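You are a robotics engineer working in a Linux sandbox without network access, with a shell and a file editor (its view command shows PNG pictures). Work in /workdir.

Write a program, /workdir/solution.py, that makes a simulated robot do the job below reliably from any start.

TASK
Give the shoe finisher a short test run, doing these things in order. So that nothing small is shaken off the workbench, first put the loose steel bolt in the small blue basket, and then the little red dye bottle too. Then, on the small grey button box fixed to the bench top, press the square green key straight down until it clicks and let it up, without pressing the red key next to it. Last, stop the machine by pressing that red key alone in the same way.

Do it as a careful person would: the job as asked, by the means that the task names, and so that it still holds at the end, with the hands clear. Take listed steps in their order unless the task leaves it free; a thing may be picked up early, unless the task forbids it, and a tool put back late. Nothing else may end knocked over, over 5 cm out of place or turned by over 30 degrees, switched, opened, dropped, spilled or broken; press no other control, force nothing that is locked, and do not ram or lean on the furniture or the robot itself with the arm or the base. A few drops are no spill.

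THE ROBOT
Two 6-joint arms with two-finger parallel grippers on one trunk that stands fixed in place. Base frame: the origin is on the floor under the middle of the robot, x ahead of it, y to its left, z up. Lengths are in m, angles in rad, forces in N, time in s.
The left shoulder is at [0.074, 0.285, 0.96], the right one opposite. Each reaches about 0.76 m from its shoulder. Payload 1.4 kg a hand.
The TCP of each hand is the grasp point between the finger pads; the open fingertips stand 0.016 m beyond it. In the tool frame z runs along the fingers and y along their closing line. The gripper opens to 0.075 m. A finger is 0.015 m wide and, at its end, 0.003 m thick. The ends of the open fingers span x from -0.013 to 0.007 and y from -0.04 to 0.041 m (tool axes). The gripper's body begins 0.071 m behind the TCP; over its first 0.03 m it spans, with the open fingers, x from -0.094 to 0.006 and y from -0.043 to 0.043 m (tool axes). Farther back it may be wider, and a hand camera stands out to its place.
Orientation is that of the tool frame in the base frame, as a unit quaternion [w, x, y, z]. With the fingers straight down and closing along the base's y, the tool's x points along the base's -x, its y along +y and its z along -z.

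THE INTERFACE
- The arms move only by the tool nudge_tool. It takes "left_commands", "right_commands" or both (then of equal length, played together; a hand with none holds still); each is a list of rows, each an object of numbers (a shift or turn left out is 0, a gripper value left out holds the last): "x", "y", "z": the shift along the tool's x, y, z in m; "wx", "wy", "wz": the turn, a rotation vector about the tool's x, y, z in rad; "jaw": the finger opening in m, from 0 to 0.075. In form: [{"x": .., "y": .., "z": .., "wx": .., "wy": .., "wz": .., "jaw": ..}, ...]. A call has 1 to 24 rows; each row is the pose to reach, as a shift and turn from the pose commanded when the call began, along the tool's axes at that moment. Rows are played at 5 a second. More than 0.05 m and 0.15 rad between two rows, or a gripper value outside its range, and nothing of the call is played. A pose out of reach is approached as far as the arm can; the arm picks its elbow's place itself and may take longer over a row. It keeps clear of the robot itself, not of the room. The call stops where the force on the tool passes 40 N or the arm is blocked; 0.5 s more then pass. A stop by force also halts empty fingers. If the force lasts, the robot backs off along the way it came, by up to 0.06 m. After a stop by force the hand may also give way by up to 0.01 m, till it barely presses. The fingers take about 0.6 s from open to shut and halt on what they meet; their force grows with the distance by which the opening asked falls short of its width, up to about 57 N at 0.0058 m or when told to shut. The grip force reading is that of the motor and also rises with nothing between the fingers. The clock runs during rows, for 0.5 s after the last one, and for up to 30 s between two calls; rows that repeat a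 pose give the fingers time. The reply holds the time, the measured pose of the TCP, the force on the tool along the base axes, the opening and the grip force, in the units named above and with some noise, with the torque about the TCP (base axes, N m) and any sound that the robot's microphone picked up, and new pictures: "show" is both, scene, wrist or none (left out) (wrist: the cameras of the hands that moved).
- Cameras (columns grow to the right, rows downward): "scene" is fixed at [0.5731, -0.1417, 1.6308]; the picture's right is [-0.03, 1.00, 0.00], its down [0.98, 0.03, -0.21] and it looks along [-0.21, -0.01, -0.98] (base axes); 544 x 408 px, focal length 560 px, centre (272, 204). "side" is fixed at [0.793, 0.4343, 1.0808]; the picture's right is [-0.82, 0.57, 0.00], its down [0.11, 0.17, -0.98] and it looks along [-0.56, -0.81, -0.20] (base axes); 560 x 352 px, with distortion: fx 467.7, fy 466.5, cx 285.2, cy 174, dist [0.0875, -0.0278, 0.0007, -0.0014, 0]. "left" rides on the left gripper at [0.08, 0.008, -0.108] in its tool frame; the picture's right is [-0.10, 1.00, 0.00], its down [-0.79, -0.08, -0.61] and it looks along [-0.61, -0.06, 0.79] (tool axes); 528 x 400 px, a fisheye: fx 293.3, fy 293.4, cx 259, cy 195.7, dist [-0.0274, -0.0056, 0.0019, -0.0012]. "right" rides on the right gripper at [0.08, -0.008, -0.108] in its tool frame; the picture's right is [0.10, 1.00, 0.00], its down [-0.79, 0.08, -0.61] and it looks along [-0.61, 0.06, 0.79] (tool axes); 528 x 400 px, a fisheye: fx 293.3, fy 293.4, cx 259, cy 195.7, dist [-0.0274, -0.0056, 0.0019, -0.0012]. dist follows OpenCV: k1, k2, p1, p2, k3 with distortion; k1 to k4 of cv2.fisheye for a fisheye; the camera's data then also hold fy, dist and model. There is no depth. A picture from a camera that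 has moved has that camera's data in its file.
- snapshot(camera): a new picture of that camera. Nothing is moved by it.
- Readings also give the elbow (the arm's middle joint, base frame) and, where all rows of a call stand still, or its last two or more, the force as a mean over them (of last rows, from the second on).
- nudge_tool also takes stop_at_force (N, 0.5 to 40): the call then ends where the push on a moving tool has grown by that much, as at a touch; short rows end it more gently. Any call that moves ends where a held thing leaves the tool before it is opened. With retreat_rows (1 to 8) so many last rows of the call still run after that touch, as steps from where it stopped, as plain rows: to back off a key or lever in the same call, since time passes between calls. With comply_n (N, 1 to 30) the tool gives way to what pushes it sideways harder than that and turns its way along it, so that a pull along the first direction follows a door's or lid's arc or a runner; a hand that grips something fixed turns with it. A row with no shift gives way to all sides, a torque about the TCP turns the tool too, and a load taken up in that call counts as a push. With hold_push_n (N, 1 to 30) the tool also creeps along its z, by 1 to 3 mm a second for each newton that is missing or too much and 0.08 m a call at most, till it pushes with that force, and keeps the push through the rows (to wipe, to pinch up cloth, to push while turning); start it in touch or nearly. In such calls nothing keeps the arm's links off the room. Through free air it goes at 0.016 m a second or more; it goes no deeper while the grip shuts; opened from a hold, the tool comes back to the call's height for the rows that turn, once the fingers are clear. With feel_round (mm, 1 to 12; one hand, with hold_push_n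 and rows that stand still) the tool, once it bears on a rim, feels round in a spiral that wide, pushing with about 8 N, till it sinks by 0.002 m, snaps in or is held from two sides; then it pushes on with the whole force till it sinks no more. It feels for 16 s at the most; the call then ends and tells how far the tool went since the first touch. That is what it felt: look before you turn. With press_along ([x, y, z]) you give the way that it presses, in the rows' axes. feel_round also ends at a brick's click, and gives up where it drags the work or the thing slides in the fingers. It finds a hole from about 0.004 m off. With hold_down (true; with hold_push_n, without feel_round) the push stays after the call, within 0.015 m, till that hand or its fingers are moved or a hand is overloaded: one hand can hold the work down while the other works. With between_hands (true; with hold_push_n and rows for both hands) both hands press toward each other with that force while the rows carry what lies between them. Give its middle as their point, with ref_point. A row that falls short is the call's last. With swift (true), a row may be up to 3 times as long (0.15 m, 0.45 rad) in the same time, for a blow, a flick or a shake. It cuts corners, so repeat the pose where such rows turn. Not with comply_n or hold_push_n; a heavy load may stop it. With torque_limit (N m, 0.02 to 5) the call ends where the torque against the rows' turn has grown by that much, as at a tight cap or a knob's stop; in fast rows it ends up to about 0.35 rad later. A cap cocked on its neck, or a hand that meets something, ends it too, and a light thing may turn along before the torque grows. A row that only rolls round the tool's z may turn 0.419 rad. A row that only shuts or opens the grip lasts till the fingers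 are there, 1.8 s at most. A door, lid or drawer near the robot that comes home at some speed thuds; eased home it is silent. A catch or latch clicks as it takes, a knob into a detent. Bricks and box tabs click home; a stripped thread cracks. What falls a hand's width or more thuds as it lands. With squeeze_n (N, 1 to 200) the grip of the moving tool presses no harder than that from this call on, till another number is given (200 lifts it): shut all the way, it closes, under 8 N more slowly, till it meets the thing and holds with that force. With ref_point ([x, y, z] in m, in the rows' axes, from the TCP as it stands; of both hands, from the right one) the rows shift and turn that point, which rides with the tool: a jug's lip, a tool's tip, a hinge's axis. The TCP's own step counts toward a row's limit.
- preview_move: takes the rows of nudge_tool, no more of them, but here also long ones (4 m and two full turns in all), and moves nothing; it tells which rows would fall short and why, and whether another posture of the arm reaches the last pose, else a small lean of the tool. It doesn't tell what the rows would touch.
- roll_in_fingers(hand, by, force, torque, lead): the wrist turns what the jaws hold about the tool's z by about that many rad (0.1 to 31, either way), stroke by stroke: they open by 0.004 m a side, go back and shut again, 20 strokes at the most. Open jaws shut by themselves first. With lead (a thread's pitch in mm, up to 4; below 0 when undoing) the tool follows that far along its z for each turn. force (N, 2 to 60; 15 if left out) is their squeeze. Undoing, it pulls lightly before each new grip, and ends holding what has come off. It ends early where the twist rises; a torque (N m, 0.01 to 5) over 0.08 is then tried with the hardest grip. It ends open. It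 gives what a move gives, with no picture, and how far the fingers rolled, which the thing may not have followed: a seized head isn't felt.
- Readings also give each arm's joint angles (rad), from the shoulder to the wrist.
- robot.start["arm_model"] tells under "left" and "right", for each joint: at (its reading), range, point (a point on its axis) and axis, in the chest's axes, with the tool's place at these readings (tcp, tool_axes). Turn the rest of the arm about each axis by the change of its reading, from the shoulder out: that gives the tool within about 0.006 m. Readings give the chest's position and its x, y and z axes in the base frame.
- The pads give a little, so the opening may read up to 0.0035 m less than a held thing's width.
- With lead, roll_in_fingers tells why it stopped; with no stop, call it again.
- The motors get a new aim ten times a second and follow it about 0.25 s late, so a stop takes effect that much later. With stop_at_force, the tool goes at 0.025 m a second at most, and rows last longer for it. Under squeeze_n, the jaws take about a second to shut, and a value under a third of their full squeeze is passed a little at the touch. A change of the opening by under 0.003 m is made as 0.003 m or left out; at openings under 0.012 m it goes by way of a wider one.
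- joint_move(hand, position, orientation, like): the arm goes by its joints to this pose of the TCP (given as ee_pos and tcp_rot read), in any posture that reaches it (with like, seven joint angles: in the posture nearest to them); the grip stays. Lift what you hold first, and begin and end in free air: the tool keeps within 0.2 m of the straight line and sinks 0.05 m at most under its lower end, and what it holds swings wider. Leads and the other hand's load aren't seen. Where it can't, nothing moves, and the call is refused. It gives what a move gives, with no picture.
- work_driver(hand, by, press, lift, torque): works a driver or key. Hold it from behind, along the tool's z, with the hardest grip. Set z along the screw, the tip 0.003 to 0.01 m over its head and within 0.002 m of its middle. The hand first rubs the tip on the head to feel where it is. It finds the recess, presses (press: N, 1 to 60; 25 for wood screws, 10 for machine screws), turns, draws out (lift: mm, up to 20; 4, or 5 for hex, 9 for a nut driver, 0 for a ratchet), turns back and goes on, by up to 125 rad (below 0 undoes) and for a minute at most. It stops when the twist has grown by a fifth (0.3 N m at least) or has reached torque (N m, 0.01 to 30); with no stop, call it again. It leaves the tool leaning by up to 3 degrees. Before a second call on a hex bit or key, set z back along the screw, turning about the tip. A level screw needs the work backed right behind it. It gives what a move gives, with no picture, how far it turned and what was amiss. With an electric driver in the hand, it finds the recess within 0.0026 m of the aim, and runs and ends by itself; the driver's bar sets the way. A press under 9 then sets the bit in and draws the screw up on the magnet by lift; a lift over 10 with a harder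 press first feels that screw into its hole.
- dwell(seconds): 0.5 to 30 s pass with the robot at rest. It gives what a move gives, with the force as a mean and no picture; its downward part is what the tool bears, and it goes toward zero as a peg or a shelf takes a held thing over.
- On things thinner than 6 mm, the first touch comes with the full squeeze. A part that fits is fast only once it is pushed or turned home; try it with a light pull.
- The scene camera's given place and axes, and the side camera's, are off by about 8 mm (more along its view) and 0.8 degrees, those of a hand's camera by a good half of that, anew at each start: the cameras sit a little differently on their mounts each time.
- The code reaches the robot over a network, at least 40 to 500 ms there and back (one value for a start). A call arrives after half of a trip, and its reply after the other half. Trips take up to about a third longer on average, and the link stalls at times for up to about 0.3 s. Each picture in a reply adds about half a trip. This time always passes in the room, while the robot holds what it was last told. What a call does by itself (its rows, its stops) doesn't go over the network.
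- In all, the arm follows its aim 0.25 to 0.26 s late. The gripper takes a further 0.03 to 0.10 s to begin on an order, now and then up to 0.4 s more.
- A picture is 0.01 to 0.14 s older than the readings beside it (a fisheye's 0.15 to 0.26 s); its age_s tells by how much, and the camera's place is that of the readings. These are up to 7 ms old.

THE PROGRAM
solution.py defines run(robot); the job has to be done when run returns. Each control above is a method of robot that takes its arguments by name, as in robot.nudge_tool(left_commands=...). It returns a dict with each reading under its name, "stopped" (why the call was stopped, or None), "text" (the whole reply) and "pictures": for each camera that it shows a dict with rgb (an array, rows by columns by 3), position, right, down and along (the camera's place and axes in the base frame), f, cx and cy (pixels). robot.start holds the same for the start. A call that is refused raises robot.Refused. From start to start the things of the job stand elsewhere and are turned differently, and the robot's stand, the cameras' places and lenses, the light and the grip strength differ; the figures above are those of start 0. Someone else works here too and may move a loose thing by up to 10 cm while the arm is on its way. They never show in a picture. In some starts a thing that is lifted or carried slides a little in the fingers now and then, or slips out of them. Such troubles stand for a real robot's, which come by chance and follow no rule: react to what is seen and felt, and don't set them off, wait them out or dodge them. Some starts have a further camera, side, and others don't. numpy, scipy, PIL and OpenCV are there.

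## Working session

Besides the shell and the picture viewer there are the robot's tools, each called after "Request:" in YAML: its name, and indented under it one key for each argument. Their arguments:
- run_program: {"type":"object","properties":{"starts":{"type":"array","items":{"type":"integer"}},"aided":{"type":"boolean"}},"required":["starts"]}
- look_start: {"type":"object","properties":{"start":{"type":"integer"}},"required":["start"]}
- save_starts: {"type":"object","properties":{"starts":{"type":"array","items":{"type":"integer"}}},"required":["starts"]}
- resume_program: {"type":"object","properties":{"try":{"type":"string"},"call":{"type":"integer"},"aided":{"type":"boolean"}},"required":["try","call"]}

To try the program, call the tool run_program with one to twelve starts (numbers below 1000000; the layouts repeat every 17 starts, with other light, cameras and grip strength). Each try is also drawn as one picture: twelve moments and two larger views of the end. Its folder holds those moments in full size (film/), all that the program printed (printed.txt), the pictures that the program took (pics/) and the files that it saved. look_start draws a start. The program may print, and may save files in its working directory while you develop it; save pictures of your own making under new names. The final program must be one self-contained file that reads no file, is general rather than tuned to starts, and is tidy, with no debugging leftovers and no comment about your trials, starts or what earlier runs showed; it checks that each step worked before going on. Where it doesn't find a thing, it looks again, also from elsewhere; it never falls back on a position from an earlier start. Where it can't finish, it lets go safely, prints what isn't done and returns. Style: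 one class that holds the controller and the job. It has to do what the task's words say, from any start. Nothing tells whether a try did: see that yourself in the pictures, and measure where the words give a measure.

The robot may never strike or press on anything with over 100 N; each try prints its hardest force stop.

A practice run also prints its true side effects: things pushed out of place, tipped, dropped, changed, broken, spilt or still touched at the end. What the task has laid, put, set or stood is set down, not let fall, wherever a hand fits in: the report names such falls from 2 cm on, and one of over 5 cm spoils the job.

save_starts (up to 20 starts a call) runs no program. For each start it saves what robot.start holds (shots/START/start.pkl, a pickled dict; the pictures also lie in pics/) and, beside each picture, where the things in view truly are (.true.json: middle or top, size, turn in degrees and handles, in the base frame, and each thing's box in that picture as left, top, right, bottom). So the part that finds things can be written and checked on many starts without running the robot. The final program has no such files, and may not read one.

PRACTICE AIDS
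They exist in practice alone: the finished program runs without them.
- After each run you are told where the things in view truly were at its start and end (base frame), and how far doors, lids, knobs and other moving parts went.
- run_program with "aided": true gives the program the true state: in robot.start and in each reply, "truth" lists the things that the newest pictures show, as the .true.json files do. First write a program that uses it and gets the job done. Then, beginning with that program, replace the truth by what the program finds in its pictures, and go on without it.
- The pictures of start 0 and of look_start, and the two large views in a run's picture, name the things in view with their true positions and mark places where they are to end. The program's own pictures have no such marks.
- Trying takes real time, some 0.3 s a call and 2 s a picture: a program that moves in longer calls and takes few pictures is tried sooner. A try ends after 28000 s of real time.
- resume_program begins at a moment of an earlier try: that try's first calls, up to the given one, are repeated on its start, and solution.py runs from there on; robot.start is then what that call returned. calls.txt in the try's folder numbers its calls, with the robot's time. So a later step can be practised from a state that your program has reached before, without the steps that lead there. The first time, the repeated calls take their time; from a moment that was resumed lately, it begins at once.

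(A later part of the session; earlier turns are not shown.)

```bash
cd /workdir && cat src/f_job.py; cat dev/tail_log.py; cat dev/summ.py; cat dev/build.py
```

```text
    # ------------------------------------------------------------------ keeping track

    def overview(self):
        for arm in self.arms:
            self.park(arm)
        return self.snapshot("scene")

    def sweep(self, basket=None, everywhere=True):
        """Views from the hands: into the basket from three sides, then all over the bench."""
        sights = [(basket.p, spin) for spin in (0.0, 1.5, -1.5) if basket]
        sights += [(np.array([x, y, self.bench]), 0.0)
                   for y in (0.0, -0.22, 0.22, -0.45, 0.45) for x in (0.38, 0.56) if everywhere]
        for place, spin in sights:
            arm = min(self.arms, key=lambda arm: np.linalg.norm(place - arm.base) + bool(arm.held))
            self.face(arm, place, spin)
            yield self.look(arm)

    def survey(self):
        """Find the keys, map the bench, calibrate both hands and find the loose things."""
        scene = self.overview()
        in_scene = self.find_keys(scene)
        if not in_scene and not any(self.find_keys(view) for view in self.sweep()):
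            raise RuntimeError("the green and red keys are nowhere to be seen")
        self.make_map(scene)
        views = [scene]
        for arm in self.arms:
            self.face(arm, self.keys["green"] * [0.75, 0.5, 1])
            view = self.snapshot(arm.name)
            view.p, view.R = arm.camera_p, arm.camera_R
            arm.camera_p = arm.camera_p + self.fit_mount(view)
            views.append(self.look(arm, view))
        if not in_scene:
            self.map_keys(chain(views[1:], self.sweep()))
        for name in self.things:
            self.track(name, views)

    def map_keys(self, views):
        """Take the keys' places on the map from the first of these views that shows them."""
        for view in views:
            pixels = view.registered and self.key_pixels(view)
            if pixels:
                self.keys = {colour: self.at_height(view, pixel, self.bench + KEY_LEVEL)
                             for colour, pixel in zip(("green", "red"), pixels)}
                return

    def track(self, name, views, lenient=False):
        """Bring a thing's place up to date if the views show it; a basket takes its load along."""
        old = self.things[name]
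        expected = None if name in self.lost and not lenient else old.p
        new = self.find(name, views, expected, lenient)
        if not new:
            return None
        if old and name == "basket":
            turned = wrap(2 * (new.yaw - old.yaw)) / 2
            new.yaw = old.yaw + turned
            for load in filter(None, (self.things["bolt"], self.things["bottle"])):
                if self.basket_distance(load.p) < 0:
                    load.p, load.yaw = new.p + turn(turned * UP) @ (load.p - old.p), load.yaw + turned
        self.things[name] = new
        self.lost.discard(name)
        return new

    def search(self, name):
        """Look for a thing from above, then with the hands; tell if it is found.

        At last a fainter likeness will do, near the place where it was."""
        views = [self.overview()]
        if name != "basket":
            self.track("basket", views)
        if self.track(name, views):
            return True
        for view in self.sweep(self.things["basket"], everywhere=name in self.lost):
            views.append(view)
            if self.track(name, [views[0], view]):
                return True
        return bool(name in self.lost and self.things[name] and self.track(name, views, lenient=True))

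    def approach(self, plan, name):
        """Bring the hand just above its planned pose, which follows the thing as it is seen."""
        arm = plan.arm
        self.tried.append(plan)
        self.travel(arm, self.route(plan.p, plan.R, plan.rise)[1], plan.R, jaw=plan.jaw)
        for slack in SLACKS:
            old, view = self.things[name], self.look(arm)
            new = old if name != "basket" and self.is_hidden(view, old) else self.track(name, [view])
            if not new:
                self.missed[name].append(old.p)
                self.lost.add(name)
                raise InterruptedError(f"the {name} is not where it was")
            turned = 0.0 if new.upright else wrap(2 * (new.yaw - old.yaw)) / 2
            if (abs(turned) > 0.25 or np.linalg.norm(new.p - old.p) > 0.015
                    or new.upright != old.upright):
                raise InterruptedError(f"the {name} has moved")
            plan.p = new.p + turn(turned * UP) @ (plan.p - old.p)
            plan.R = turn(turned * UP) @ plan.R
            if self.align(plan, slack):
                return
        raise InterruptedError(f"the hand does not come to rest over the {name}")

    def align(self, plan, slack):
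        """Tell if the hand is just above its planned pose; if it is not, move it there."""
        above, (p, R) = plan.p + plan.rise * UP, self.pose(plan.arm)
        error = (p - above) @ attitude(np.arctan2(-R[0, 1], R[1, 1])) / [0.004, 0.002, 0.008]
        if max(np.linalg.norm(error), np.linalg.norm(turn_vector(R @ plan.R.T)) / 0.04) < slack:
            return True
        self.move(plan.arm, above, plan.R, pace=0.02)
        return False

    def sight_keys(self, arm):
        """Look from the hand and, where the keys show well, go by them rather than the wood."""
        shift = self.fit_keys(self.look(arm))
        if shift is not None:
            arm.shift, arm.unseen = arm.shift - shift, 0.0

    # ------------------------------------------------------------------ the job

    def pick(self, name):
        thing = self.things[name]
        plan = cheapest(self.plan_pick(arm, thing, jaw)
                        for arm, jaw in product(self.arms, JAWS_TO_PICK[name]))
        if plan.cost > WORST_COST:
            self.missed[name].append(thing.p)
            self.lost.add(name)
            raise InterruptedError(f"no hand can get at what looks like the {name}")
        arm = plan.arm
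        self.approach(plan, name)
        if thing.upright:
            self.move(arm, plan.p, plan.R, pace=0.012)
        else:
            self.touch_down(arm, plan.p, plan.R, early=0.012)
        self.look(arm)
        self.set_jaw(arm, 0.0, squeeze_n=SQUEEZE[name])
        self.lost.add(name)
        if not JAW_EMPTY < arm.gap < THICKNESS[name] + 0.008:
            self.set_jaw(arm, plan.jaw)
            self.missed[name].append(thing.p)
            raise InterruptedError(f"the {name} is not between the fingers")
        thing, self.things[name], (p, R) = self.things[name], None, self.pose(arm)
        arm.held = Record(name=name, upright=thing.upright, home=plan, up=R[2],
                          p=(thing.p - p) @ R * [1, 0, 1], axis=unit(thing.axis @ R * [1, 0, 1]))
        self.rise(arm)

    def place(self, arm):
        name, plan = arm.held.name, self.plan_place(arm)
        if plan.cost > WORST_COST:
            self.put_back(arm)
            raise InterruptedError(f"this grip does not get the {name} into the basket")
        self.approach(plan, "basket")
        self.move(arm, plan.p + 0.022 * UP, plan.R, pace=0.012)
        self.look(arm)
        if arm.held.upright:
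            self.touch_down(arm, plan.p, plan.R)
        else:
            self.move(arm, plan.p, plan.R, pace=0.008, push=0)
        self.look(arm)
        p, R = self.pose(arm)
        if np.linalg.norm(p - plan.p) > 0.02:
            raise InterruptedError(f"the {name} does not get down into the basket")
        held, arm.held = arm.held, None
        self.set_jaw(arm, JAW_TO_RELEASE[name])
        axis = R @ held.axis
        self.things[name] = Record(name=name, upright=held.upright, p=p + R @ held.p, axis=axis,
                                   yaw=np.arctan2(axis[1], axis[0]))
        self.lost.discard(name)
        self.move(arm, plan.p + 0.03 * UP, plan.R, pace=0.008)
        self.rise(arm)
        views = [self.look(arm), self.overview()]
        self.track("basket", views)
        if not self.track(name, views) and not self.search(name):
            print(f"The {name} was let go inside the basket, but is hidden there.")

    def put_back(self, arm):
        """Set the held thing down where it was taken."""
        home = arm.held.home
        above, hover = self.route(home.p, home.R, home.rise)
        self.rise(arm)
        self.travel(arm, hover, home.R)
        self.look(arm)
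        self.move(arm, above, home.R, pace=0.02)
        self.touch_down(arm, home.p, home.R)
        arm.held = None
        self.set_jaw(arm, home.jaw)
        self.rise(arm)

    def put_in_basket(self, name):
        for _ in range(20):
            try:
                holder = next((arm for arm in self.arms if arm.held), None)
                for needed in ("basket",) if holder else ("basket", name):
                    if needed in self.lost and not self.search(needed):
                        raise RuntimeError(f"the {needed} is nowhere to be seen")
                if holder:
                    self.place(holder)
                elif self.basket_distance(self.things[name].p) > 0:
                    self.pick(name)
                else:
                    del self.to_do[name]
                    return
            except InterruptedError as setback:
                self.recover(setback)
        raise RuntimeError(f"the {name} could not be put in the basket")

    def recover(self, setback):
        """Lift both hands clear; a further stop on the way up does not end that."""
        print(f"Trying again: {setback}.")
        for arm, _ in product(self.arms, range(3)):
            with suppress(InterruptedError):
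                self.rise(arm)

    def press(self, plan, colour):
        """Press a key straight down, harder step by step till it clicks, and let it up."""
        arm, (above, hover) = plan.arm, self.route(plan.p, plan.R, plan.rise)
        self.tried.append(plan)
        self.travel(arm, hover, plan.R, jaw=0.0)
        for slack in SLACKS:
            self.sight_keys(arm)
            if self.align(plan, slack) and arm.unseen < 0.3:
                break
        else:
            raise InterruptedError(f"the hand is not surely over the {colour} key")
        for force in KEY_FORCES:
            reply = self.move(arm, plan.p - 0.005 * UP, plan.R, pace=0.006, push=force)
            if "click" in str(reply.get("heard")):
                del self.to_do[colour]
                break
            self.sight_keys(arm)
            if np.linalg.norm((self.pose(arm)[0] - plan.p)[:2]) > 0.4 * KEY_SIDE:
                break
        self.move(arm, plan.p, plan.R, pace=0.015, push=0)
        self.move(arm, above, plan.R, pace=0.01)
        self.rise(arm)

    def press_key(self, colour):
        for _ in range(6):
            plan = cheapest(self.plan_press(arm, colour) for arm in self.arms)
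            if plan.cost > WORST_COST:
                raise RuntimeError(f"no hand can get at the {colour} key")
            try:
                self.press(plan, colour)
            except InterruptedError as setback:
                self.recover(setback)
            if colour not in self.to_do:
                return
        raise RuntimeError(f"the {colour} key did not click")

    def withdraw(self):
        """Set down whatever is still held, and park both arms."""
        for arm in self.arms:
            try:
                if arm.held:
                    self.put_back(arm)
                self.park(arm)
            except (InterruptedError, self.robot.Refused) as failure:
                print(f"The {arm.name} arm is not parked: {failure}.")

    def run(self):
        try:
            self.survey()
            self.put_in_basket("bolt")
            self.put_in_basket("bottle")
            try:
                self.press_key("green")
            finally:  # the machine may be running even if no click was heard
                self.press_key("red")
        except (RuntimeError, InterruptedError, self.robot.Refused) as failure:
            print(f"Stopped: {failure}. Not done: {', '.join(self.to_do.values())}.")
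        self.withdraw()


def run(robot):
    FinisherTestRun(robot).run()
import pickle as _pk, time as _tm, traceback as _tb
_F=open('log.txt','w'); _V=[]; _S=Record(t=0,J=None,truth={},last=None)
np.set_printoptions(linewidth=220,suppress=True,precision=1)
def _p(*a): print(f'{_S.t:6.1f}',*a,file=_F,flush=True)
def _ang(R): return np.degrees(Rotation.from_matrix(R@turn([0,np.pi,0])).as_euler('ZXY'))[[0,2,1]]*[1,-1,1]
class _Proxy:
    def __init__(s,r): s.r=r; s.start=r.start; s.Refused=r.Refused; s.n=0
    def __getattr__(s,k):
        f=getattr(s.r,k)
        def g(**kw):
            rep=f(**kw); s.n+=1; _S.t=rep.get('t',_S.t); _S.n=s.n
            if 't' in rep: _S.last=rep
            if rep.get('stopped') or rep.get('heard'): _p('   !!',s.n,k,rep.get('stopped'),rep.get('heard'))
            for t in rep.get('truth') or []: _S.truth[t['name']]=t
            return rep
        return g
def _wrap(name,after=None,before=None):
    f=getattr(FinisherTestRun,name)
    def g(self,*a,**k):
        if before: before(self,*a,**k)
        try: r=f(self,*a,**k)
        except (InterruptedError,RuntimeError) as e:
            if name in('pick','place','search','press','survey'): _p('EXC',name,e)
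            raise
        if after: after(self,r,*a,**k)
        return r
    setattr(FinisherTestRun,name,g)
def _mv(J,r,arm,p,R,pace=0,jaw=None,push=None):
    P,Q=J.pose(arm); _p(f'  #{_S.n} move',arm.name[0],1e3*(p-(J.bench or 0)*UP),'err',1e3*(P-p),'%.1fd'%np.degrees(np.linalg.norm(turn_vector(Q@R.T))),f'Fz {r[arm.name+"_wrist_force"][2]}' if push is None else f'push {push} F {r[arm.name+"_wrist_force"]} dq {1e3*(arm.command-arm.q-arm.offset-arm.play)}',f'gap {arm.gap*1e3:.1f}')
def _lk0(J,arm,*a): _S.sh=arm.shift.copy()
def _lk(J,v,arm,*a):
    P,Q=J.pose(arm); low=(P+J.finger_points(arm.gap)@Q.T)[:,2].min()-J.bench
    _p(f'  #{_S.n} look',arm.name[0],'cc %.2f'%getattr(v,'likeness',0),'FAIL' if arm.unseen else '','d',1e3*(arm.shift-_S.sh),'tip %.1f'%(1e3*low))
    _V.append(dict(n=_S.n,cam=arm.name,p=v.p,R=v.R,tool=(P,Q),gap=arm.gap,held=arm.held and {k:x for k,x in vars(arm.held).items() if k!='home'},bench=J.bench,keys=J.keys,things={k:x and dict(vars(x)) for k,x in J.things.items()},truth=dict(_S.truth),ok=not arm.unseen,cam_p=arm.camera_p,cam_R=arm.camera_R))
def _fd(J,f,name,views,expected=None,lenient=False):
    _p('  find',name,len(views),*(('%.2f'%f.score,1e3*f.p[:2],'%.0f'%np.degrees(f.yaw),'up' if f.upright else '','' if expected is None else 'off %.1f'%(1e3*np.linalg.norm((f.p-expected)[:2]))) if f else ('NONE',)))
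_wrap('move',_mv); _wrap('look',_lk,_lk0); _wrap('find',_fd)
_wrap('set_jaw',lambda J,r,arm,jaw,**k:_p(f'  #{_S.n} jaw',jaw,'gap',arm.gap,_S.last[arm.name+'_grip_force']))
_wrap('fit_keys',lambda J,r,v:_p('  keys %.2f'%v.key_fit,'NOKEY' if r is None else 1e3*r))
_wrap('press',None,lambda J,pl,c:_p('APPROACH',c,pl.arm.name,'cost %.1f'%pl.cost,_ang(pl.R)))
_wrap('is_hidden',lambda J,r,v,t:r and _p('  HIDDEN',t.name))
_wrap('fit_mount',lambda J,r,v:_p('mount',1e3*r,'bench %.3f'%J.bench))
_wrap('approach',None,lambda J,pl,n,*a:_p('APPROACH',n,pl.arm.name,'cost %.1f'%pl.cost,_ang(pl.R),getattr(pl,'trial',np.zeros(3))[:3]*1e3,pl.jaw))
for _n in('pick','place','search','press_key','survey','withdraw','put_back'): _wrap(_n,None,lambda J,*a,_n=_n:_p(_n.upper(),*[getattr(x,'name',x) for x in a]))
def run(robot):
    t0=_tm.process_time()
    try:
        J=_S.J=FinisherTestRun(_Proxy(robot)); J.run()
    except Exception:
        _p(_tb.format_exc()); raise
    finally:
        _pk.dump(_V,open('views.pkl','wb')); _p('cpu %.0f'%(_tm.process_time()-t0))
"""summ.py RUNPREFIX... : compact summary of logs"""
import sys,glob,re
for a in sys.argv[1:]:
  for d in sorted(glob.glob(f'/workdir/runs/{a}*')):
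    try: L=open(d+'/log.txt').read().splitlines()
    except Exception as e: print(d,'no log'); continue
    out=[]
    for l in L:
        t=l[:6].strip(); r=l[7:].strip()
        if r.startswith('APPROACH'): m=re.match(r'APPROACH (\w+) (\w)\w+ cost (\S+)',r); out.append(f'{m[2]}{m[3]}')
        elif r.startswith(('PICK','PLACE','SEARCH','PRESS','WITHDRAW','PUT_BACK')): out.append(f'|{float(t):.0f} {r}')
        elif r.startswith('EXC'): out.append('<'+r[4:60]+'>')
        elif r.startswith('!!'): out.append('!'+' '.join(x for x in r.split()[1:] if x not in('None','nudge_tool'))[:30])
        elif 'FAIL' in r: out.append(r.split()[0]+'FAIL')
        elif 'HIDDEN' in r: out.append('hid')
        elif 'NOKEY' in r: out.append('nk')
        elif 'NONE' in r: out.append('no-'+r.split()[1])
        elif ' jaw ' in r and r.split()[2]=='0.0': out.append('gap%.1f'%(1e3*float(r.split()[4])))
        elif r.startswith('cpu'): out.append(f'|{t} {r}')
        elif 'Traceback' in l or 'Error' in l: out.append(l)
    print(d.split('/')[-1],' '.join(out))
import glob,sys
src=''.join(open(f).read() for f in sorted(glob.glob('/workdir/src/*.py')))
open('/workdir/dev/core.py','w').write(src)
if len(sys.argv)>1:
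    if sys.argv[1]!='final': src+='\n\n'+open('/workdir/dev/tail_log.py').read()+(open(sys.argv[1]).read() if sys.argv[1]!='dev' else '')
    open('/workdir/solution.py','w').write(src)
```

Request:
run_program:
  starts: [22,51,14,15,9,4,16,60]
  aided: true

```text
start 22: the program crashed; ended at 23 s after 10 calls; force stops 0; side effects: none; picture: runs/012_start22/film.png
truly, at the start (base frame, m): bolt middle [0.519, -0.095, 0.746], turned -40.0 degrees; small basket middle [0.438, -0.212, 0.777], turned -114.0 degrees; small dye bottle middle [0.52, 0.001, 0.776], turned 90.0 degrees; green bench button middle [0.609, -0.093, 0.793], slid to -0.0 (shut 0.0, open 0.005); red bench button middle [0.609, -0.147, 0.793], slid to -0.0 (shut 0.0, open 0.005); bottle cap middle [0.52, 0.001, 0.808], turned 90.0 degrees; red isolator switch middle [0.645, -0.249, 0.84], turned to 90.0 degrees (shut 0.0, open 90.0); top narrow drawer middle [0.451, -0.145, 0.601], slid to 0.0 (shut 0.0, open 0.27); shoe finisher plug middle [0.745, -0.255, 0.85], turned -180.0 degrees
truly, at the end (base frame, m): bolt middle [0.519, -0.095, 0.746], turned -40.0 degrees; small basket middle [0.438, -0.212, 0.777], turned -114.0 degrees; small dye bottle middle [0.52, 0.001, 0.776], turned 90.0 degrees; green bench button middle [0.609, -0.093, 0.793], slid to -0.0 (shut 0.0, open 0.005); red bench button middle [0.609, -0.147, 0.793], slid to -0.0 (shut 0.0, open 0.005); bottle cap middle [0.52, 0.001, 0.808], turned 90.0 degrees; red isolator switch middle [0.645, -0.249, 0.84], turned to 90.0 degrees (shut 0.0, open 90.0); scouring sponge middle [0.71, -0.015, 0.756]; shoe finisher plug middle [0.745, -0.255, 0.85], turned -180.0 degrees; top narrow drawer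 middle [0.451, -0.145, 0.601], slid to 0.0 (shut 0.0, open 0.27); sanding block middle [0.69, 0.12, 0.755], turned 95.0 degrees; sole heel middle [0.81, 0.064, 0.742], turned to 0.0 degrees (shut 0.0, open 50.0); sole waist middle [0.81, 0.112, 0.742], turned to -0.0 degrees (shut 0.0, open 50.0); small spray bottle middle [0.93, -0.05, 0.852], turned -180.0 degrees; shoe finisher cord middle [0.884, -0.229, 0.756]; gum sole middle [0.812, 0.17, 0.742], turned 87.0 degrees
truly, parts that move: green bench button slides from 0 (shut) to 5 (open) mm: -0 at the start, -0 to -0 on the way, -0 at the end; red bench button slides from 0 (shut) to 5 (open) mm: -0 at the start, -0 to -0 on the way, -0 at the end; red isolator switch turns from 0 (shut) to 90 (open) degrees: 90 at the start, 90 to 90 on the way, 90 at the end; top narrow drawer slides from 0 (shut) to 270 (open) mm: 0 at the start, 0 to 0 on the way, 0 at the end; sole heel turns from 0 (shut) to 50 (open) degrees: 0 at the start, 0 to 0 on the way, 0 at the end; sole waist turns from 0 (shut) to 50 (open) degrees: -0 at the start, -0 to -0 on the way, -0 at the end
Traceback (most recent call last):
  File "solution.py", line 1285, in run
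    J=_S.J=FinisherTestRun(_Proxy(robot)); J.run()
                                           ~~~~~^^
  File "solution.py", line 1223, in run
    self.put_in_basket("bolt")
    ~~~~~~~~~~~~~~~~~~^^^^^^^^
  File "solution.py", line 1159, in put_in_basket
    self.pick(name)
    ~~~~~~~~~^^^^^^
  File "solution.py", line 1258, in g
    try: r=f(self,*a,**k)
           ~^^^^^^^^^^^^^
  File "solution.py", line 1090, in pick
    self.approach(plan, name)
    ~~~~~~~~~~~~~^^^^^^^^^^^^
  File "solution.py", line 1258, in g
    try: r=f(self,*a,**k)
           ~^^^^^^^^^^^^^
  File "solution.py", line 1049, in approach
    new = old if name != "basket" and self.is_hidden(view, old) else self.track(name, [view])
                                      ~~~~~~~~~~~~~~^^^^^^^^^^^
  File "solution.py", line 1258, in g
    try: r=f(self,*a,**k)
           ~^^^^^^^^^^^^^
  File "solution.py", line 845, in is_hidden
    | np.isnan(self.sample(view, image, points))) > 0.25
               ~~~~~~~~~~~^^^^^^^^^^^^^^^^^^^^^
  File "solution.py", line 217, in sample
    return self.pick_pixels(image, self.project(view, points))
           ~~~~~~~~~~~~~~~~^^^^^^^^^^^^^^^^^^^^^^^^^^^^^^^^^^^
  File "solution.py", line 213, in pick_pixels
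    cv2.remap(image, pixels[i:i + 30000], None, cv2.INTER_LINEAR, borderValue=np.nan)
    ~~~~~~~~~^^^^^^^^^^^^^^^^^^^^^^^^^^^^^^^^^^^^^^^^^^^^^^^^^^^^^^^^^^^^^^^^^^^^^^^^
cv2.error: OpenCV(4.12.0) /io/opencv/modules/imgproc/src/imgwarp.cpp:1821: error: (-215:Assertion failed) ((map1.type() == CV_32FC2 || map1.type() == CV_16SC2) && map2.empty()) || (map1.type() == CV_32FC1 && map2.type() == CV_32FC1) in function 'remap'

start 51: the program crashed; ended at 26 s after 10 calls; force stops 0; side effects: none; picture: runs/012_start51/film.png
truly, at the start (base frame, m): bolt middle [0.468, -0.122, 0.746], turned 93.0 degrees; small basket middle [0.415, -0.241, 0.777], turned -107.0 degrees; small dye bottle middle [0.52, -0.064, 0.776], turned 90.0 degrees; green bench button middle [0.609, -0.093, 0.793], slid to -0.0 (shut 0.0, open 0.005); red bench button middle [0.609, -0.147, 0.793], slid to -0.0 (shut 0.0, open 0.005); bottle cap middle [0.52, -0.064, 0.808], turned 90.0 degrees; red isolator switch middle [0.645, -0.249, 0.84], turned to 90.0 degrees (shut 0.0, open 90.0); top narrow drawer middle [0.451, -0.145, 0.601], slid to 0.0 (shut 0.0, open 0.27)
truly, at the end (base frame, m): bolt middle [0.468, -0.122, 0.746], turned 93.0 degrees; small basket middle [0.415, -0.241, 0.777], turned -107.0 degrees; small dye bottle middle [0.52, -0.064, 0.776], turned 90.0 degrees; green bench button middle [0.609, -0.093, 0.793], slid to -0.0 (shut 0.0, open 0.005); red bench button middle [0.609, -0.147, 0.793], slid to -0.0 (shut 0.0, open 0.005); bottle cap middle [0.52, -0.064, 0.808], turned 90.0 degrees; red isolator switch middle [0.645, -0.249, 0.84], turned to 90.0 degrees (shut 0.0, open 90.0); top narrow drawer middle [0.451, -0.145, 0.601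], slid to 0.0 (shut 0.0, open 0.27); scouring sponge middle [0.71, -0.015, 0.756]; shoe finisher plug middle [0.745, -0.255, 0.85], turned -180.0 degrees; sanding block middle [0.69, 0.12, 0.755], turned 95.0 degrees; sole heel middle [0.81, 0.064, 0.742], turned to 0.0 degrees (shut 0.0, open 50.0)
truly, parts that move: green bench button slides from 0 (shut) to 5 (open) mm: -0 at the start, -0 to -0 on the way, -0 at the end; red bench button slides from 0 (shut) to 5 (open) mm: -0 at the start, -0 to -0 on the way, -0 at the end; red isolator switch turns from 0 (shut) to 90 (open) degrees: 90 at the start, 90 to 90 on the way, 90 at the end; top narrow drawer slides from 0 (shut) to 270 (open) mm: 0 at the start, 0 to 0 on the way, 0 at the end; sole heel turns from 0 (shut) to 50 (open) degrees: 0 at the start, 0 to 0 on the way, 0 at the end
Traceback (most recent call last):
  File "solution.py", line 1285, in run
    J=_S.J=FinisherTestRun(_Proxy(robot)); J.run()
                                           ~~~~~^^
  File "solution.py", line 1223, in run
    self.put_in_basket("bolt")
    ~~~~~~~~~~~~~~~~~~^^^^^^^^
  File "solution.py", line 1159, in put_in_basket
    self.pick(name)
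    ~~~~~~~~~^^^^^^
  File "solution.py", line 1258, in g
    try: r=f(self,*a,**k)
           ~^^^^^^^^^^^^^
  File "solution.py", line 1090, in pick
    self.approach(plan, name)
    ~~~~~~~~~~~~~^^^^^^^^^^^^
  File "solution.py", line 1258, in g
    try: r=f(self,*a,**k)
           ~^^^^^^^^^^^^^
  File "solution.py", line 1049, in approach
    new = old if name != "basket" and self.is_hidden(view, old) else self.track(name, [view])
                                      ~~~~~~~~~~~~~~^^^^^^^^^^^
  File "solution.py", line 1258, in g
    try: r=f(self,*a,**k)
           ~^^^^^^^^^^^^^
  File "solution.py", line 845, in is_hidden
    | np.isnan(self.sample(view, image, points))) > 0.25
               ~~~~~~~~~~~^^^^^^^^^^^^^^^^^^^^^
  File "solution.py", line 217, in sample
    return self.pick_pixels(image, self.project(view, points))
           ~~~~~~~~~~~~~~~~^^^^^^^^^^^^^^^^^^^^^^^^^^^^^^^^^^^
  File "solution.py", line 213, in pick_pixels
    cv2.remap(image, pixels[i:i + 30000], None, cv2.INTER_LINEAR, borderValue=np.nan)
    ~~~~~~~~~^^^^^^^^^^^^^^^^^^^^^^^^^^^^^^^^^^^^^^^^^^^^^^^^^^^^^^^^^^^^^^^^^^^^^^^^
cv2.error: OpenCV(4.12.0) /io/opencv/modules/imgproc/src/imgwarp.cpp:1821: error: (-215:Assertion failed) ((map1.type() == CV_32FC2 || map1.type() == CV_16SC2) && map2.empty()) || (map1.type() == CV_32FC1 && map2.type() == CV_32FC1) in function 'remap'

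start 14: the program crashed; ended at 27 s after 11 calls; force stops 0; side effects: none; picture: runs/012_start14/film.png
truly, at the start (base frame, m): bolt middle [0.392, 0.237, 0.746], turned -15.0 degrees; small basket middle [0.506, 0.011, 0.777], turned -34.0 degrees; small dye bottle middle [0.57, 0.314, 0.776], turned 90.0 degrees; green bench button middle [0.659, 0.007, 0.793], slid to -0.0 (shut 0.0, open 0.005); red bench button middle [0.659, -0.047, 0.793], slid to -0.0 (shut 0.0, open 0.005); bottle cap middle [0.57, 0.314, 0.808], turned 90.0 degrees
truly, at the end (base frame, m): bolt middle [0.392, 0.237, 0.746], turned -15.0 degrees; small basket middle [0.506, 0.011, 0.777], turned -34.0 degrees; small dye bottle middle [0.57, 0.314, 0.776], turned 90.0 degrees; green bench button middle [0.659, 0.007, 0.793], slid to -0.0 (shut 0.0, open 0.005); red bench button middle [0.659, -0.047, 0.793], slid to -0.0 (shut 0.0, open 0.005); bottle cap middle [0.57, 0.314, 0.808], turned 90.0 degrees; sanding block middle [0.74, 0.22, 0.755], turned 95.0 degrees; polish tin lid middle [0.695, 0.44, 0.756], turned -90.0 degrees; polish tin middle [0.695, 0.44, 0.749], turned -90.0 degrees; scouring sponge middle [0.76, 0.085, 0.756]; top narrow drawer middle [0.501, -0.045, 0.601], slid to 0.0 (shut 0.0, open 0.27)
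truly, parts that move: green bench button slides from 0 (shut) to 5 (open) mm: -0 at the start, -0 to -0 on the way, -0 at the end; red bench button slides from 0 (shut) to 5 (open) mm: -0 at the start, -0 to -0 on the way, -0 at the end; red isolator switch turns from 0 (shut) to 90 (open) degrees: 90 at the start, 90 to 90 on the way, 90 at the end; top narrow drawer slides from 0 (shut) to 270 (open) mm: 0 at the start, 0 to 0 on the way, 0 at the end
Traceback (most recent call last):
  File "solution.py", line 1285, in run
    J=_S.J=FinisherTestRun(_Proxy(robot)); J.run()
                                           ~~~~~^^
  File "solution.py", line 1223, in run
    self.put_in_basket("bolt")
    ~~~~~~~~~~~~~~~~~~^^^^^^^^
  File "solution.py", line 1159, in put_in_basket
    self.pick(name)
    ~~~~~~~~~^^^^^^
  File "solution.py", line 1258, in g
    try: r=f(self,*a,**k)
           ~^^^^^^^^^^^^^
  File "solution.py", line 1090, in pick
    self.approach(plan, name)
    ~~~~~~~~~~~~~^^^^^^^^^^^^
  File "solution.py", line 1258, in g
    try: r=f(self,*a,**k)
           ~^^^^^^^^^^^^^
  File "solution.py", line 1049, in approach
    new = old if name != "basket" and self.is_hidden(view, old) else self.track(name, [view])
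                                      ~~~~~~~~~~~~~~^^^^^^^^^^^
  File "solution.py", line 1258, in g
    try: r=f(self,*a,**k)
           ~^^^^^^^^^^^^^
  File "solution.py", line 845, in is_hidden
    | np.isnan(self.sample(view, image, points))) > 0.25
               ~~~~~~~~~~~^^^^^^^^^^^^^^^^^^^^^
  File "solution.py", line 217, in sample
    return self.pick_pixels(image, self.project(view, points))
           ~~~~~~~~~~~~~~~~^^^^^^^^^^^^^^^^^^^^^^^^^^^^^^^^^^^
  File "solution.py", line 213, in pick_pixels
    cv2.remap(image, pixels[i:i + 30000], None, cv2.INTER_LINEAR, borderValue=np.nan)
    ~~~~~~~~~^^^^^^^^^^^^^^^^^^^^^^^^^^^^^^^^^^^^^^^^^^^^^^^^^^^^^^^^^^^^^^^^^^^^^^^^
cv2.error: OpenCV(4.12.0) /io/opencv/modules/imgproc/src/imgwarp.cpp:1821: error: (-215:Assertion failed) ((map1.type() == CV_32FC2 || map1.type() == CV_16SC2) && map2.empty()) || (map1.type() == CV_32FC1 && map2.type() == CV_32FC1) in function 'remap'

start 15: the program crashed; ended at 21 s after 10 calls; force stops 0; side effects: none; picture: runs/012_start15/film.png
truly, at the start (base frame, m): bolt middle [0.469, -0.061, 0.746], turned -18.0 degrees; small basket middle [0.533, -0.111, 0.777], turned -1.0 degrees; small dye bottle middle [0.485, 0.03, 0.776], turned 90.0 degrees; green bench button middle [0.609, -0.093, 0.793], slid to -0.0 (shut 0.0, open 0.005); red bench button middle [0.609, -0.147, 0.793], slid to -0.0 (shut 0.0, open 0.005); bottle cap middle [0.485, 0.03, 0.808], turned 90.0 degrees; red isolator switch middle [0.645, -0.249, 0.84], turned to 90.0 degrees (shut 0.0, open 90.0)
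truly, at the end (base frame, m): bolt middle [0.469, -0.061, 0.746], turned -18.0 degrees; small basket middle [0.533, -0.111, 0.777], turned -1.0 degrees; small dye bottle middle [0.485, 0.03, 0.776], turned 90.0 degrees; green bench button middle [0.609, -0.093, 0.793], slid to -0.0 (shut 0.0, open 0.005); red bench button middle [0.609, -0.147, 0.793], slid to -0.0 (shut 0.0, open 0.005); bottle cap middle [0.485, 0.03, 0.808], turned 90.0 degrees; red isolator switch middle [0.645, -0.249, 0.84], turned to 90.0 degrees (shut 0.0, open 90.0); scouring sponge middle [0.71, -0.015, 0.756]; top narrow drawer middle [0.451, -0.145, 0.601], slid to 0.0 (shut 0.0, open 0.27); sanding block middle [0.69, 0.12, 0.755], turned 95.0 degrees; shoe finisher plug middle [0.745, -0.255, 0.85], turned -180.0 degrees; sole heel middle [0.81, 0.064, 0.742], turned to 0.0 degrees (shut 0.0, open 50.0); sole waist middle [0.81, 0.112, 0.742], turned to -0.0 degrees (shut 0.0, open 50.0)
truly, parts that move: green bench button slides from 0 (shut) to 5 (open) mm: -0 at the start, -0 to -0 on the way, -0 at the end; red bench button slides from 0 (shut) to 5 (open) mm: -0 at the start, -0 to -0 on the way, -0 at the end; red isolator switch turns from 0 (shut) to 90 (open) degrees: 90 at the start, 90 to 90 on the way, 90 at the end; top narrow drawer slides from 0 (shut) to 270 (open) mm: 0 at the start, 0 to 0 on the way, 0 at the end; sole heel turns from 0 (shut) to 50 (open) degrees: 0 at the start, 0 to 0 on the way, 0 at the end; sole waist turns from 0 (shut) to 50 (open) degrees: -0 at the start, -0 to -0 on the way, -0 at the end
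Traceback (most recent call last):
  File "solution.py", line 1285, in run
    J=_S.J=FinisherTestRun(_Proxy(robot)); J.run()
                                           ~~~~~^^
  File "solution.py", line 1223, in run
    self.put_in_basket("bolt")
    ~~~~~~~~~~~~~~~~~~^^^^^^^^
  File "solution.py", line 1159, in put_in_basket
    self.pick(name)
    ~~~~~~~~~^^^^^^
  File "solution.py", line 1258, in g
    try: r=f(self,*a,**k)
           ~^^^^^^^^^^^^^
  File "solution.py", line 1090, in pick
    self.approach(plan, name)
    ~~~~~~~~~~~~~^^^^^^^^^^^^
  File "solution.py", line 1258, in g
    try: r=f(self,*a,**k)
           ~^^^^^^^^^^^^^
  File "solution.py", line 1049, in approach
    new = old if name != "basket" and self.is_hidden(view, old) else self.track(name, [view])
                                      ~~~~~~~~~~~~~~^^^^^^^^^^^
  File "solution.py", line 1258, in g
    try: r=f(self,*a,**k)
           ~^^^^^^^^^^^^^
  File "solution.py", line 845, in is_hidden
    | np.isnan(self.sample(view, image, points))) > 0.25
               ~~~~~~~~~~~^^^^^^^^^^^^^^^^^^^^^
  File "solution.py", line 217, in sample
    return self.pick_pixels(image, self.project(view, points))
           ~~~~~~~~~~~~~~~~^^^^^^^^^^^^^^^^^^^^^^^^^^^^^^^^^^^
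  File "solution.py", line 213, in pick_pixels
    cv2.remap(image, pixels[i:i + 30000], None, cv2.INTER_LINEAR, borderValue=np.nan)
    ~~~~~~~~~^^^^^^^^^^^^^^^^^^^^^^^^^^^^^^^^^^^^^^^^^^^^^^^^^^^^^^^^^^^^^^^^^^^^^^^^
cv2.error: OpenCV(4.12.0) /io/opencv/modules/imgproc/src/imgwarp.cpp:1821: error: (-215:Assertion failed) ((map1.type() == CV_32FC2 || map1.type() == CV_16SC2) && map2.empty()) || (map1.type() == CV_32FC1 && map2.type() == CV_32FC1) in function 'remap'

start 9: the program crashed; ended at 28 s after 11 calls; force stops 0; side effects: none; picture: runs/012_start9/film.png
truly, at the start (base frame, m): bolt middle [0.479, 0.121, 0.746], turned 176.0 degrees; small basket middle [0.516, 0.015, 0.777], turned -120.0 degrees; small dye bottle middle [0.52, 0.208, 0.776], turned 90.0 degrees; green bench button middle [0.609, -0.043, 0.793], slid to -0.0 (shut 0.0, open 0.005); red bench button middle [0.609, -0.097, 0.793], slid to -0.0 (shut 0.0, open 0.005); bottle cap middle [0.52, 0.208, 0.808], turned 90.0 degrees; red isolator switch middle [0.645, -0.199, 0.84], turned to 90.0 degrees (shut 0.0, open 90.0); top narrow drawer middle [0.451, -0.095, 0.601], slid to 0.0 (shut 0.0, open 0.27)
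truly, at the end (base frame, m): bolt middle [0.479, 0.121, 0.746], turned 176.0 degrees; small basket middle [0.516, 0.015, 0.777], turned -120.0 degrees; small dye bottle middle [0.52, 0.208, 0.776], turned 90.0 degrees; green bench button middle [0.609, -0.043, 0.793], slid to -0.0 (shut 0.0, open 0.005); red bench button middle [0.609, -0.097, 0.793], slid to -0.0 (shut 0.0, open 0.005); bottle cap middle [0.52, 0.208, 0.808], turned 90.0 degrees; sanding block middle [0.69, 0.17, 0.755], turned 95.0 degrees; scouring sponge middle [0.71, 0.035, 0.756]; red isolator switch middle [0.645, -0.199, 0.84], turned to 90.0 degrees (shut 0.0, open 90.0); polish tin lid middle [0.645, 0.39, 0.756], turned -90.0 degrees; polish tin middle [0.645, 0.39, 0.749], turned -90.0 degrees; top narrow drawer middle [0.451, -0.095, 0.601], slid to 0.0 (shut 0.0, open 0.27); sole heel middle [0.81, 0.114, 0.742], turned to 0.0 degrees (shut 0.0, open 50.0); sole waist middle [0.81, 0.162, 0.742], turned to -0.0 degrees (shut 0.0, open 50.0); gum sole middle [0.812, 0.22, 0.742], turned 87.0 degrees; shoe finisher plug middle [0.745, -0.205, 0.85], turned -180.0 degrees
truly, parts that move: green bench button slides from 0 (shut) to 5 (open) mm: -0 at the start, -0 to -0 on the way, -0 at the end; red bench button slides from 0 (shut) to 5 (open) mm: -0 at the start, -0 to -0 on the way, -0 at the end; red isolator switch turns from 0 (shut) to 90 (open) degrees: 90 at the start, 90 to 90 on the way, 90 at the end; top narrow drawer slides from 0 (shut) to 270 (open) mm: 0 at the start, 0 to 0 on the way, 0 at the end; sole heel turns from 0 (shut) to 50 (open) degrees: 0 at the start, 0 to 0 on the way, 0 at the end; sole waist turns from 0 (shut) to 50 (open) degrees: -0 at the start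, -0 to -0 on the way, -0 at the end
Traceback (most recent call last):
  File "solution.py", line 1285, in run
    J=_S.J=FinisherTestRun(_Proxy(robot)); J.run()
                                           ~~~~~^^
  File "solution.py", line 1223, in run
    self.put_in_basket("bolt")
    ~~~~~~~~~~~~~~~~~~^^^^^^^^
  File "solution.py", line 1159, in put_in_basket
    self.pick(name)
    ~~~~~~~~~^^^^^^
  File "solution.py", line 1258, in g
    try: r=f(self,*a,**k)
           ~^^^^^^^^^^^^^
  File "solution.py", line 1090, in pick
    self.approach(plan, name)
    ~~~~~~~~~~~~~^^^^^^^^^^^^
  File "solution.py", line 1258, in g
    try: r=f(self,*a,**k)
           ~^^^^^^^^^^^^^
  File "solution.py", line 1049, in approach
    new = old if name != "basket" and self.is_hidden(view, old) else self.track(name, [view])
                                      ~~~~~~~~~~~~~~^^^^^^^^^^^
  File "solution.py", line 1258, in g
    try: r=f(self,*a,**k)
           ~^^^^^^^^^^^^^
  File "solution.py", line 845, in is_hidden
    | np.isnan(self.sample(view, image, points))) > 0.25
               ~~~~~~~~~~~^^^^^^^^^^^^^^^^^^^^^
  File "solution.py", line 217, in sample
    return self.pick_pixels(image, self.project(view, points))
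           ~~~~~~~~~~~~~~~~^^^^^^^^^^^^^^^^^^^^^^^^^^^^^^^^^^^
  File "solution.py", line 213, in pick_pixels
    cv2.remap(image, pixels[i:i + 30000], None, cv2.INTER_LINEAR, borderValue=np.nan)
    ~~~~~~~~~^^^^^^^^^^^^^^^^^^^^^^^^^^^^^^^^^^^^^^^^^^^^^^^^^^^^^^^^^^^^^^^^^^^^^^^^
cv2.error: OpenCV(4.12.0) /io/opencv/modules/imgproc/src/imgwarp.cpp:1821: error: (-215:Assertion failed) ((map1.type() == CV_32FC2 || map1.type() == CV_16SC2) && map2.empty()) || (map1.type() == CV_32FC1 && map2.type() == CV_32FC1) in function 'remap'

start 4: the program crashed; ended at 24 s after 11 calls; force stops 0; side effects: none; picture: runs/012_start4/film.png
truly, at the start (base frame, m): bolt middle [0.472, 0.147, 0.746], turned 20.0 degrees; small basket middle [0.421, -0.147, 0.777], turned -121.0 degrees; small dye bottle middle [0.52, 0.157, 0.776], turned 90.0 degrees; green bench button middle [0.609, -0.093, 0.793], slid to -0.0 (shut 0.0, open 0.005); red bench button middle [0.609, -0.147, 0.793], slid to -0.0 (shut 0.0, open 0.005); bottle cap middle [0.52, 0.157, 0.808], turned 90.0 degrees; horsehair shoe brush middle [0.638, 0.528, 0.76], turned -180.0 degrees
truly, at the end (base frame, m): bolt middle [0.472, 0.147, 0.746], turned 20.0 degrees; small basket middle [0.421, -0.147, 0.777], turned -121.0 degrees; small dye bottle middle [0.52, 0.157, 0.776], turned 90.0 degrees; green bench button middle [0.609, -0.093, 0.793], slid to -0.0 (shut 0.0, open 0.005); red bench button middle [0.609, -0.147, 0.793], slid to -0.0 (shut 0.0, open 0.005); bottle cap middle [0.52, 0.157, 0.808], turned 90.0 degrees; sanding block middle [0.69, 0.12, 0.755], turned 95.0 degrees; polish tin lid middle [0.645, 0.34, 0.756], turned -90.0 degrees; polish tin middle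 [0.645, 0.34, 0.749], turned -90.0 degrees; scouring sponge middle [0.71, -0.015, 0.756]; scouring sponge middle [0.655, 0.445, 0.756]; gum sole middle [0.812, 0.17, 0.742], turned 87.0 degrees; sole waist middle [0.81, 0.112, 0.742], turned to -0.0 degrees (shut 0.0, open 50.0); sole ball middle [0.817, 0.23, 0.742], turned to 0.0 degrees (shut 0.0, open 50.0); sole heel middle [0.81, 0.064, 0.742], turned to 0.0 degrees (shut 0.0, open 50.0); sole toe middle [0.824, 0.28, 0.742], turned to -0.0 degrees (shut 0.0, open 50.0)
truly, parts that move: green bench button slides from 0 (shut) to 5 (open) mm: -0 at the start, -0 to -0 on the way, -0 at the end; red bench button slides from 0 (shut) to 5 (open) mm: -0 at the start, -0 to -0 on the way, -0 at the end; top narrow drawer slides from 0 (shut) to 270 (open) mm: 0 at the start, 0 to 0 on the way, 0 at the end; red isolator switch turns from 0 (shut) to 90 (open) degrees: 90 at the start, 90 to 90 on the way, 90 at the end; sole waist turns from 0 (shut) to 50 (open) degrees: -0 at the start, -0 to -0 on the way, -0 at the end; sole ball turns from 0 (shut) to 50 (open) degrees: 0 at the start, 0 to 0 on the way, 0 at the end; sole heel turns from 0 (shut) to 50 (open) degrees: 0 at the start, 0 to 0 on the way, 0 at the end; sole toe turns from 0 (shut) to 50 (open) degrees: -0 at the start, -0 to -0 on the way, -0 at the end
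Traceback (most recent call last):
  File "solution.py", line 1285, in run
    J=_S.J=FinisherTestRun(_Proxy(robot)); J.run()
                                           ~~~~~^^
  File "solution.py", line 1223, in run
    self.put_in_basket("bolt")
    ~~~~~~~~~~~~~~~~~~^^^^^^^^
  File "solution.py", line 1159, in put_in_basket
    self.pick(name)
    ~~~~~~~~~^^^^^^
  File "solution.py", line 1258, in g
    try: r=f(self,*a,**k)
           ~^^^^^^^^^^^^^
  File "solution.py", line 1090, in pick
    self.approach(plan, name)
    ~~~~~~~~~~~~~^^^^^^^^^^^^
  File "solution.py", line 1258, in g
    try: r=f(self,*a,**k)
           ~^^^^^^^^^^^^^
  File "solution.py", line 1049, in approach
    new = old if name != "basket" and self.is_hidden(view, old) else self.track(name, [view])
                                      ~~~~~~~~~~~~~~^^^^^^^^^^^
  File "solution.py", line 1258, in g
    try: r=f(self,*a,**k)
           ~^^^^^^^^^^^^^
  File "solution.py", line 845, in is_hidden
    | np.isnan(self.sample(view, image, points))) > 0.25
               ~~~~~~~~~~~^^^^^^^^^^^^^^^^^^^^^
  File "solution.py", line 217, in sample
    return self.pick_pixels(image, self.project(view, points))
           ~~~~~~~~~~~~~~~~^^^^^^^^^^^^^^^^^^^^^^^^^^^^^^^^^^^
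  File "solution.py", line 213, in pick_pixels
    cv2.remap(image, pixels[i:i + 30000], None, cv2.INTER_LINEAR, borderValue=np.nan)
    ~~~~~~~~~^^^^^^^^^^^^^^^^^^^^^^^^^^^^^^^^^^^^^^^^^^^^^^^^^^^^^^^^^^^^^^^^^^^^^^^^
cv2.error: OpenCV(4.12.0) /io/opencv/modules/imgproc/src/imgwarp.cpp:1821: error: (-215:Assertion failed) ((map1.type() == CV_32FC2 || map1.type() == CV_16SC2) && map2.empty()) || (map1.type() == CV_32FC1 && map2.type() == CV_32FC1) in function 'remap'

start 16: the program crashed; ended at 31 s after 11 calls; force stops 0; side effects: none; picture: runs/012_start16/film.png
truly, at the start (base frame, m): bolt middle [0.328, 0.044, 0.746], turned 142.0 degrees; small basket middle [0.457, -0.112, 0.777], turned 141.0 degrees; small dye bottle middle [0.513, 0.08, 0.776], turned 90.0 degrees; green bench button middle [0.559, -0.043, 0.793], slid to -0.0 (shut 0.0, open 0.005); red bench button middle [0.559, -0.097, 0.793], slid to -0.0 (shut 0.0, open 0.005); bottle cap middle [0.513, 0.08, 0.808], turned 90.0 degrees; red isolator switch middle [0.595, -0.199, 0.84], turned to 90.0 degrees (shut 0.0, open 90.0); top narrow drawer middle [0.401, -0.095, 0.601], slid to 0.0 (shut 0.0, open 0.27); sanding block middle [0.64, 0.17, 0.755], turned 95.0 degrees
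truly, at the end (base frame, m): bolt middle [0.328, 0.044, 0.746], turned 142.0 degrees; small basket middle [0.457, -0.112, 0.777], turned 141.0 degrees; small dye bottle middle [0.513, 0.08, 0.776], turned 90.0 degrees; green bench button middle [0.559, -0.043, 0.793], slid to -0.0 (shut 0.0, open 0.005); red bench button middle [0.559, -0.097, 0.793], slid to -0.0 (shut 0.0, open 0.005); bottle cap middle [0.513, 0.08, 0.808], turned 90.0 degrees; top narrow drawer middle [0.401, -0.095, 0.601], slid to 0.0 (shut 0.0, open 0.27); scouring sponge middle [0.66, 0.035, 0.756]; red isolator switch middle [0.595, -0.199, 0.84], turned to 90.0 degrees (shut 0.0, open 90.0); sanding block middle [0.64, 0.17, 0.755], turned 95.0 degrees; shoe finisher plug middle [0.695, -0.205, 0.85], turned -180.0 degrees
truly, parts that move: green bench button slides from 0 (shut) to 5 (open) mm: -0 at the start, -0 to -0 on the way, -0 at the end; red bench button slides from 0 (shut) to 5 (open) mm: -0 at the start, -0 to -0 on the way, -0 at the end; red isolator switch turns from 0 (shut) to 90 (open) degrees: 90 at the start, 90 to 90 on the way, 90 at the end; top narrow drawer slides from 0 (shut) to 270 (open) mm: 0 at the start, 0 to 0 on the way, 0 at the end
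Traceback (most recent call last):
  File "solution.py", line 1285, in run
    J=_S.J=FinisherTestRun(_Proxy(robot)); J.run()
                                           ~~~~~^^
  File "solution.py", line 1223, in run
    self.put_in_basket("bolt")
    ~~~~~~~~~~~~~~~~~~^^^^^^^^
  File "solution.py", line 1159, in put_in_basket
    self.pick(name)
    ~~~~~~~~~^^^^^^
  File "solution.py", line 1258, in g
    try: r=f(self,*a,**k)
           ~^^^^^^^^^^^^^
  File "solution.py", line 1090, in pick
    self.approach(plan, name)
    ~~~~~~~~~~~~~^^^^^^^^^^^^
  File "solution.py", line 1258, in g
    try: r=f(self,*a,**k)
           ~^^^^^^^^^^^^^
  File "solution.py", line 1049, in approach
    new = old if name != "basket" and self.is_hidden(view, old) else self.track(name, [view])
                                      ~~~~~~~~~~~~~~^^^^^^^^^^^
  File "solution.py", line 1258, in g
    try: r=f(self,*a,**k)
           ~^^^^^^^^^^^^^
  File "solution.py", line 845, in is_hidden
    | np.isnan(self.sample(view, image, points))) > 0.25
               ~~~~~~~~~~~^^^^^^^^^^^^^^^^^^^^^
  File "solution.py", line 217, in sample
    return self.pick_pixels(image, self.project(view, points))
           ~~~~~~~~~~~~~~~~^^^^^^^^^^^^^^^^^^^^^^^^^^^^^^^^^^^
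  File "solution.py", line 213, in pick_pixels
    cv2.remap(image, pixels[i:i + 30000], None, cv2.INTER_LINEAR, borderValue=np.nan)
    ~~~~~~~~~^^^^^^^^^^^^^^^^^^^^^^^^^^^^^^^^^^^^^^^^^^^^^^^^^^^^^^^^^^^^^^^^^^^^^^^^
cv2.error: OpenCV(4.12.0) /io/opencv/modules/imgproc/src/imgwarp.cpp:1821: error: (-215:Assertion failed) ((map1.type() == CV_32FC2 || map1.type() == CV_16SC2) && map2.empty()) || (map1.type() == CV_32FC1 && map2.type() == CV_32FC1) in function 'remap'

start 60: the program crashed; ended at 28 s after 11 calls; force stops 0; side effects: none; picture: runs/012_start60/film.png
truly, at the start (base frame, m): bolt middle [0.479, 0.121, 0.746], turned 176.0 degrees; small basket middle [0.516, 0.015, 0.777], turned -120.0 degrees; small dye bottle middle [0.52, 0.208, 0.776], turned 90.0 degrees; green bench button middle [0.609, -0.043, 0.793], slid to -0.0 (shut 0.0, open 0.005); red bench button middle [0.609, -0.097, 0.793], slid to -0.0 (shut 0.0, open 0.005); bottle cap middle [0.52, 0.208, 0.808], turned 90.0 degrees
truly, at the end (base frame, m): bolt middle [0.479, 0.121, 0.746], turned 176.0 degrees; small basket middle [0.516, 0.015, 0.777], turned -120.0 degrees; small dye bottle middle [0.52, 0.208, 0.776], turned 90.0 degrees; green bench button middle [0.609, -0.043, 0.793], slid to -0.0 (shut 0.0, open 0.005); red bench button middle [0.609, -0.097, 0.793], slid to -0.0 (shut 0.0, open 0.005); bottle cap middle [0.52, 0.208, 0.808], turned 90.0 degrees; sanding block middle [0.69, 0.17, 0.755], turned 95.0 degrees; scouring sponge middle [0.71, 0.035, 0.756]; red isolator switch middle [0.645, -0.199, 0.84], turned to 90.0 degrees (shut 0.0, open 90.0); polish tin lid middle [0.645, 0.39, 0.756], turned -90.0 degrees; polish tin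 middle [0.645, 0.39, 0.749], turned -90.0 degrees; top narrow drawer middle [0.451, -0.095, 0.601], slid to 0.0 (shut 0.0, open 0.27); sole heel middle [0.81, 0.114, 0.742], turned to 0.0 degrees (shut 0.0, open 50.0); sole waist middle [0.81, 0.162, 0.742], turned to -0.0 degrees (shut 0.0, open 50.0); gum sole middle [0.812, 0.22, 0.742], turned 87.0 degrees; sole ball middle [0.817, 0.28, 0.742], turned to 0.0 degrees (shut 0.0, open 50.0)
truly, parts that move: green bench button slides from 0 (shut) to 5 (open) mm: -0 at the start, -0 to -0 on the way, -0 at the end; red bench button slides from 0 (shut) to 5 (open) mm: -0 at the start, -0 to -0 on the way, -0 at the end; red isolator switch turns from 0 (shut) to 90 (open) degrees: 90 at the start, 90 to 90 on the way, 90 at the end; top narrow drawer slides from 0 (shut) to 270 (open) mm: 0 at the start, 0 to 0 on the way, 0 at the end; sole heel turns from 0 (shut) to 50 (open) degrees: 0 at the start, 0 to 0 on the way, 0 at the end; sole waist turns from 0 (shut) to 50 (open) degrees: -0 at the start, -0 to -0 on the way, -0 at the end; sole ball turns from 0 (shut) to 50 (open) degrees: 0 at the start, 0 to 0 on the way, 0 at the end
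Traceback (most recent call last):
  File "solution.py", line 1285, in run
    J=_S.J=FinisherTestRun(_Proxy(robot)); J.run()
                                           ~~~~~^^
  File "solution.py", line 1223, in run
    self.put_in_basket("bolt")
    ~~~~~~~~~~~~~~~~~~^^^^^^^^
  File "solution.py", line 1159, in put_in_basket
    self.pick(name)
    ~~~~~~~~~^^^^^^
  File "solution.py", line 1258, in g
    try: r=f(self,*a,**k)
           ~^^^^^^^^^^^^^
  File "solution.py", line 1090, in pick
    self.approach(plan, name)
    ~~~~~~~~~~~~~^^^^^^^^^^^^
  File "solution.py", line 1258, in g
    try: r=f(self,*a,**k)
           ~^^^^^^^^^^^^^
  File "solution.py", line 1049, in approach
    new = old if name != "basket" and self.is_hidden(view, old) else self.track(name, [view])
                                      ~~~~~~~~~~~~~~^^^^^^^^^^^
  File "solution.py", line 1258, in g
    try: r=f(self,*a,**k)
           ~^^^^^^^^^^^^^
  File "solution.py", line 845, in is_hidden
    | np.isnan(self.sample(view, image, points))) > 0.25
               ~~~~~~~~~~~^^^^^^^^^^^^^^^^^^^^^
  File "solution.py", line 217, in sample
    return self.pick_pixels(image, self.project(view, points))
           ~~~~~~~~~~~~~~~~^^^^^^^^^^^^^^^^^^^^^^^^^^^^^^^^^^^
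  File "solution.py", line 213, in pick_pixels
    cv2.remap(image, pixels[i:i + 30000], None, cv2.INTER_LINEAR, borderValue=np.nan)
    ~~~~~~~~~^^^^^^^^^^^^^^^^^^^^^^^^^^^^^^^^^^^^^^^^^^^^^^^^^^^^^^^^^^^^^^^^^^^^^^^^
cv2.error: OpenCV(4.12.0) /io/opencv/modules/imgproc/src/imgwarp.cpp:1821: error: (-215:Assertion failed) ((map1.type() == CV_32FC2 || map1.type() == CV_16SC2) && map2.empty()) || (map1.type() == CV_32FC1 && map2.type() == CV_32FC1) in function 'remap'
```

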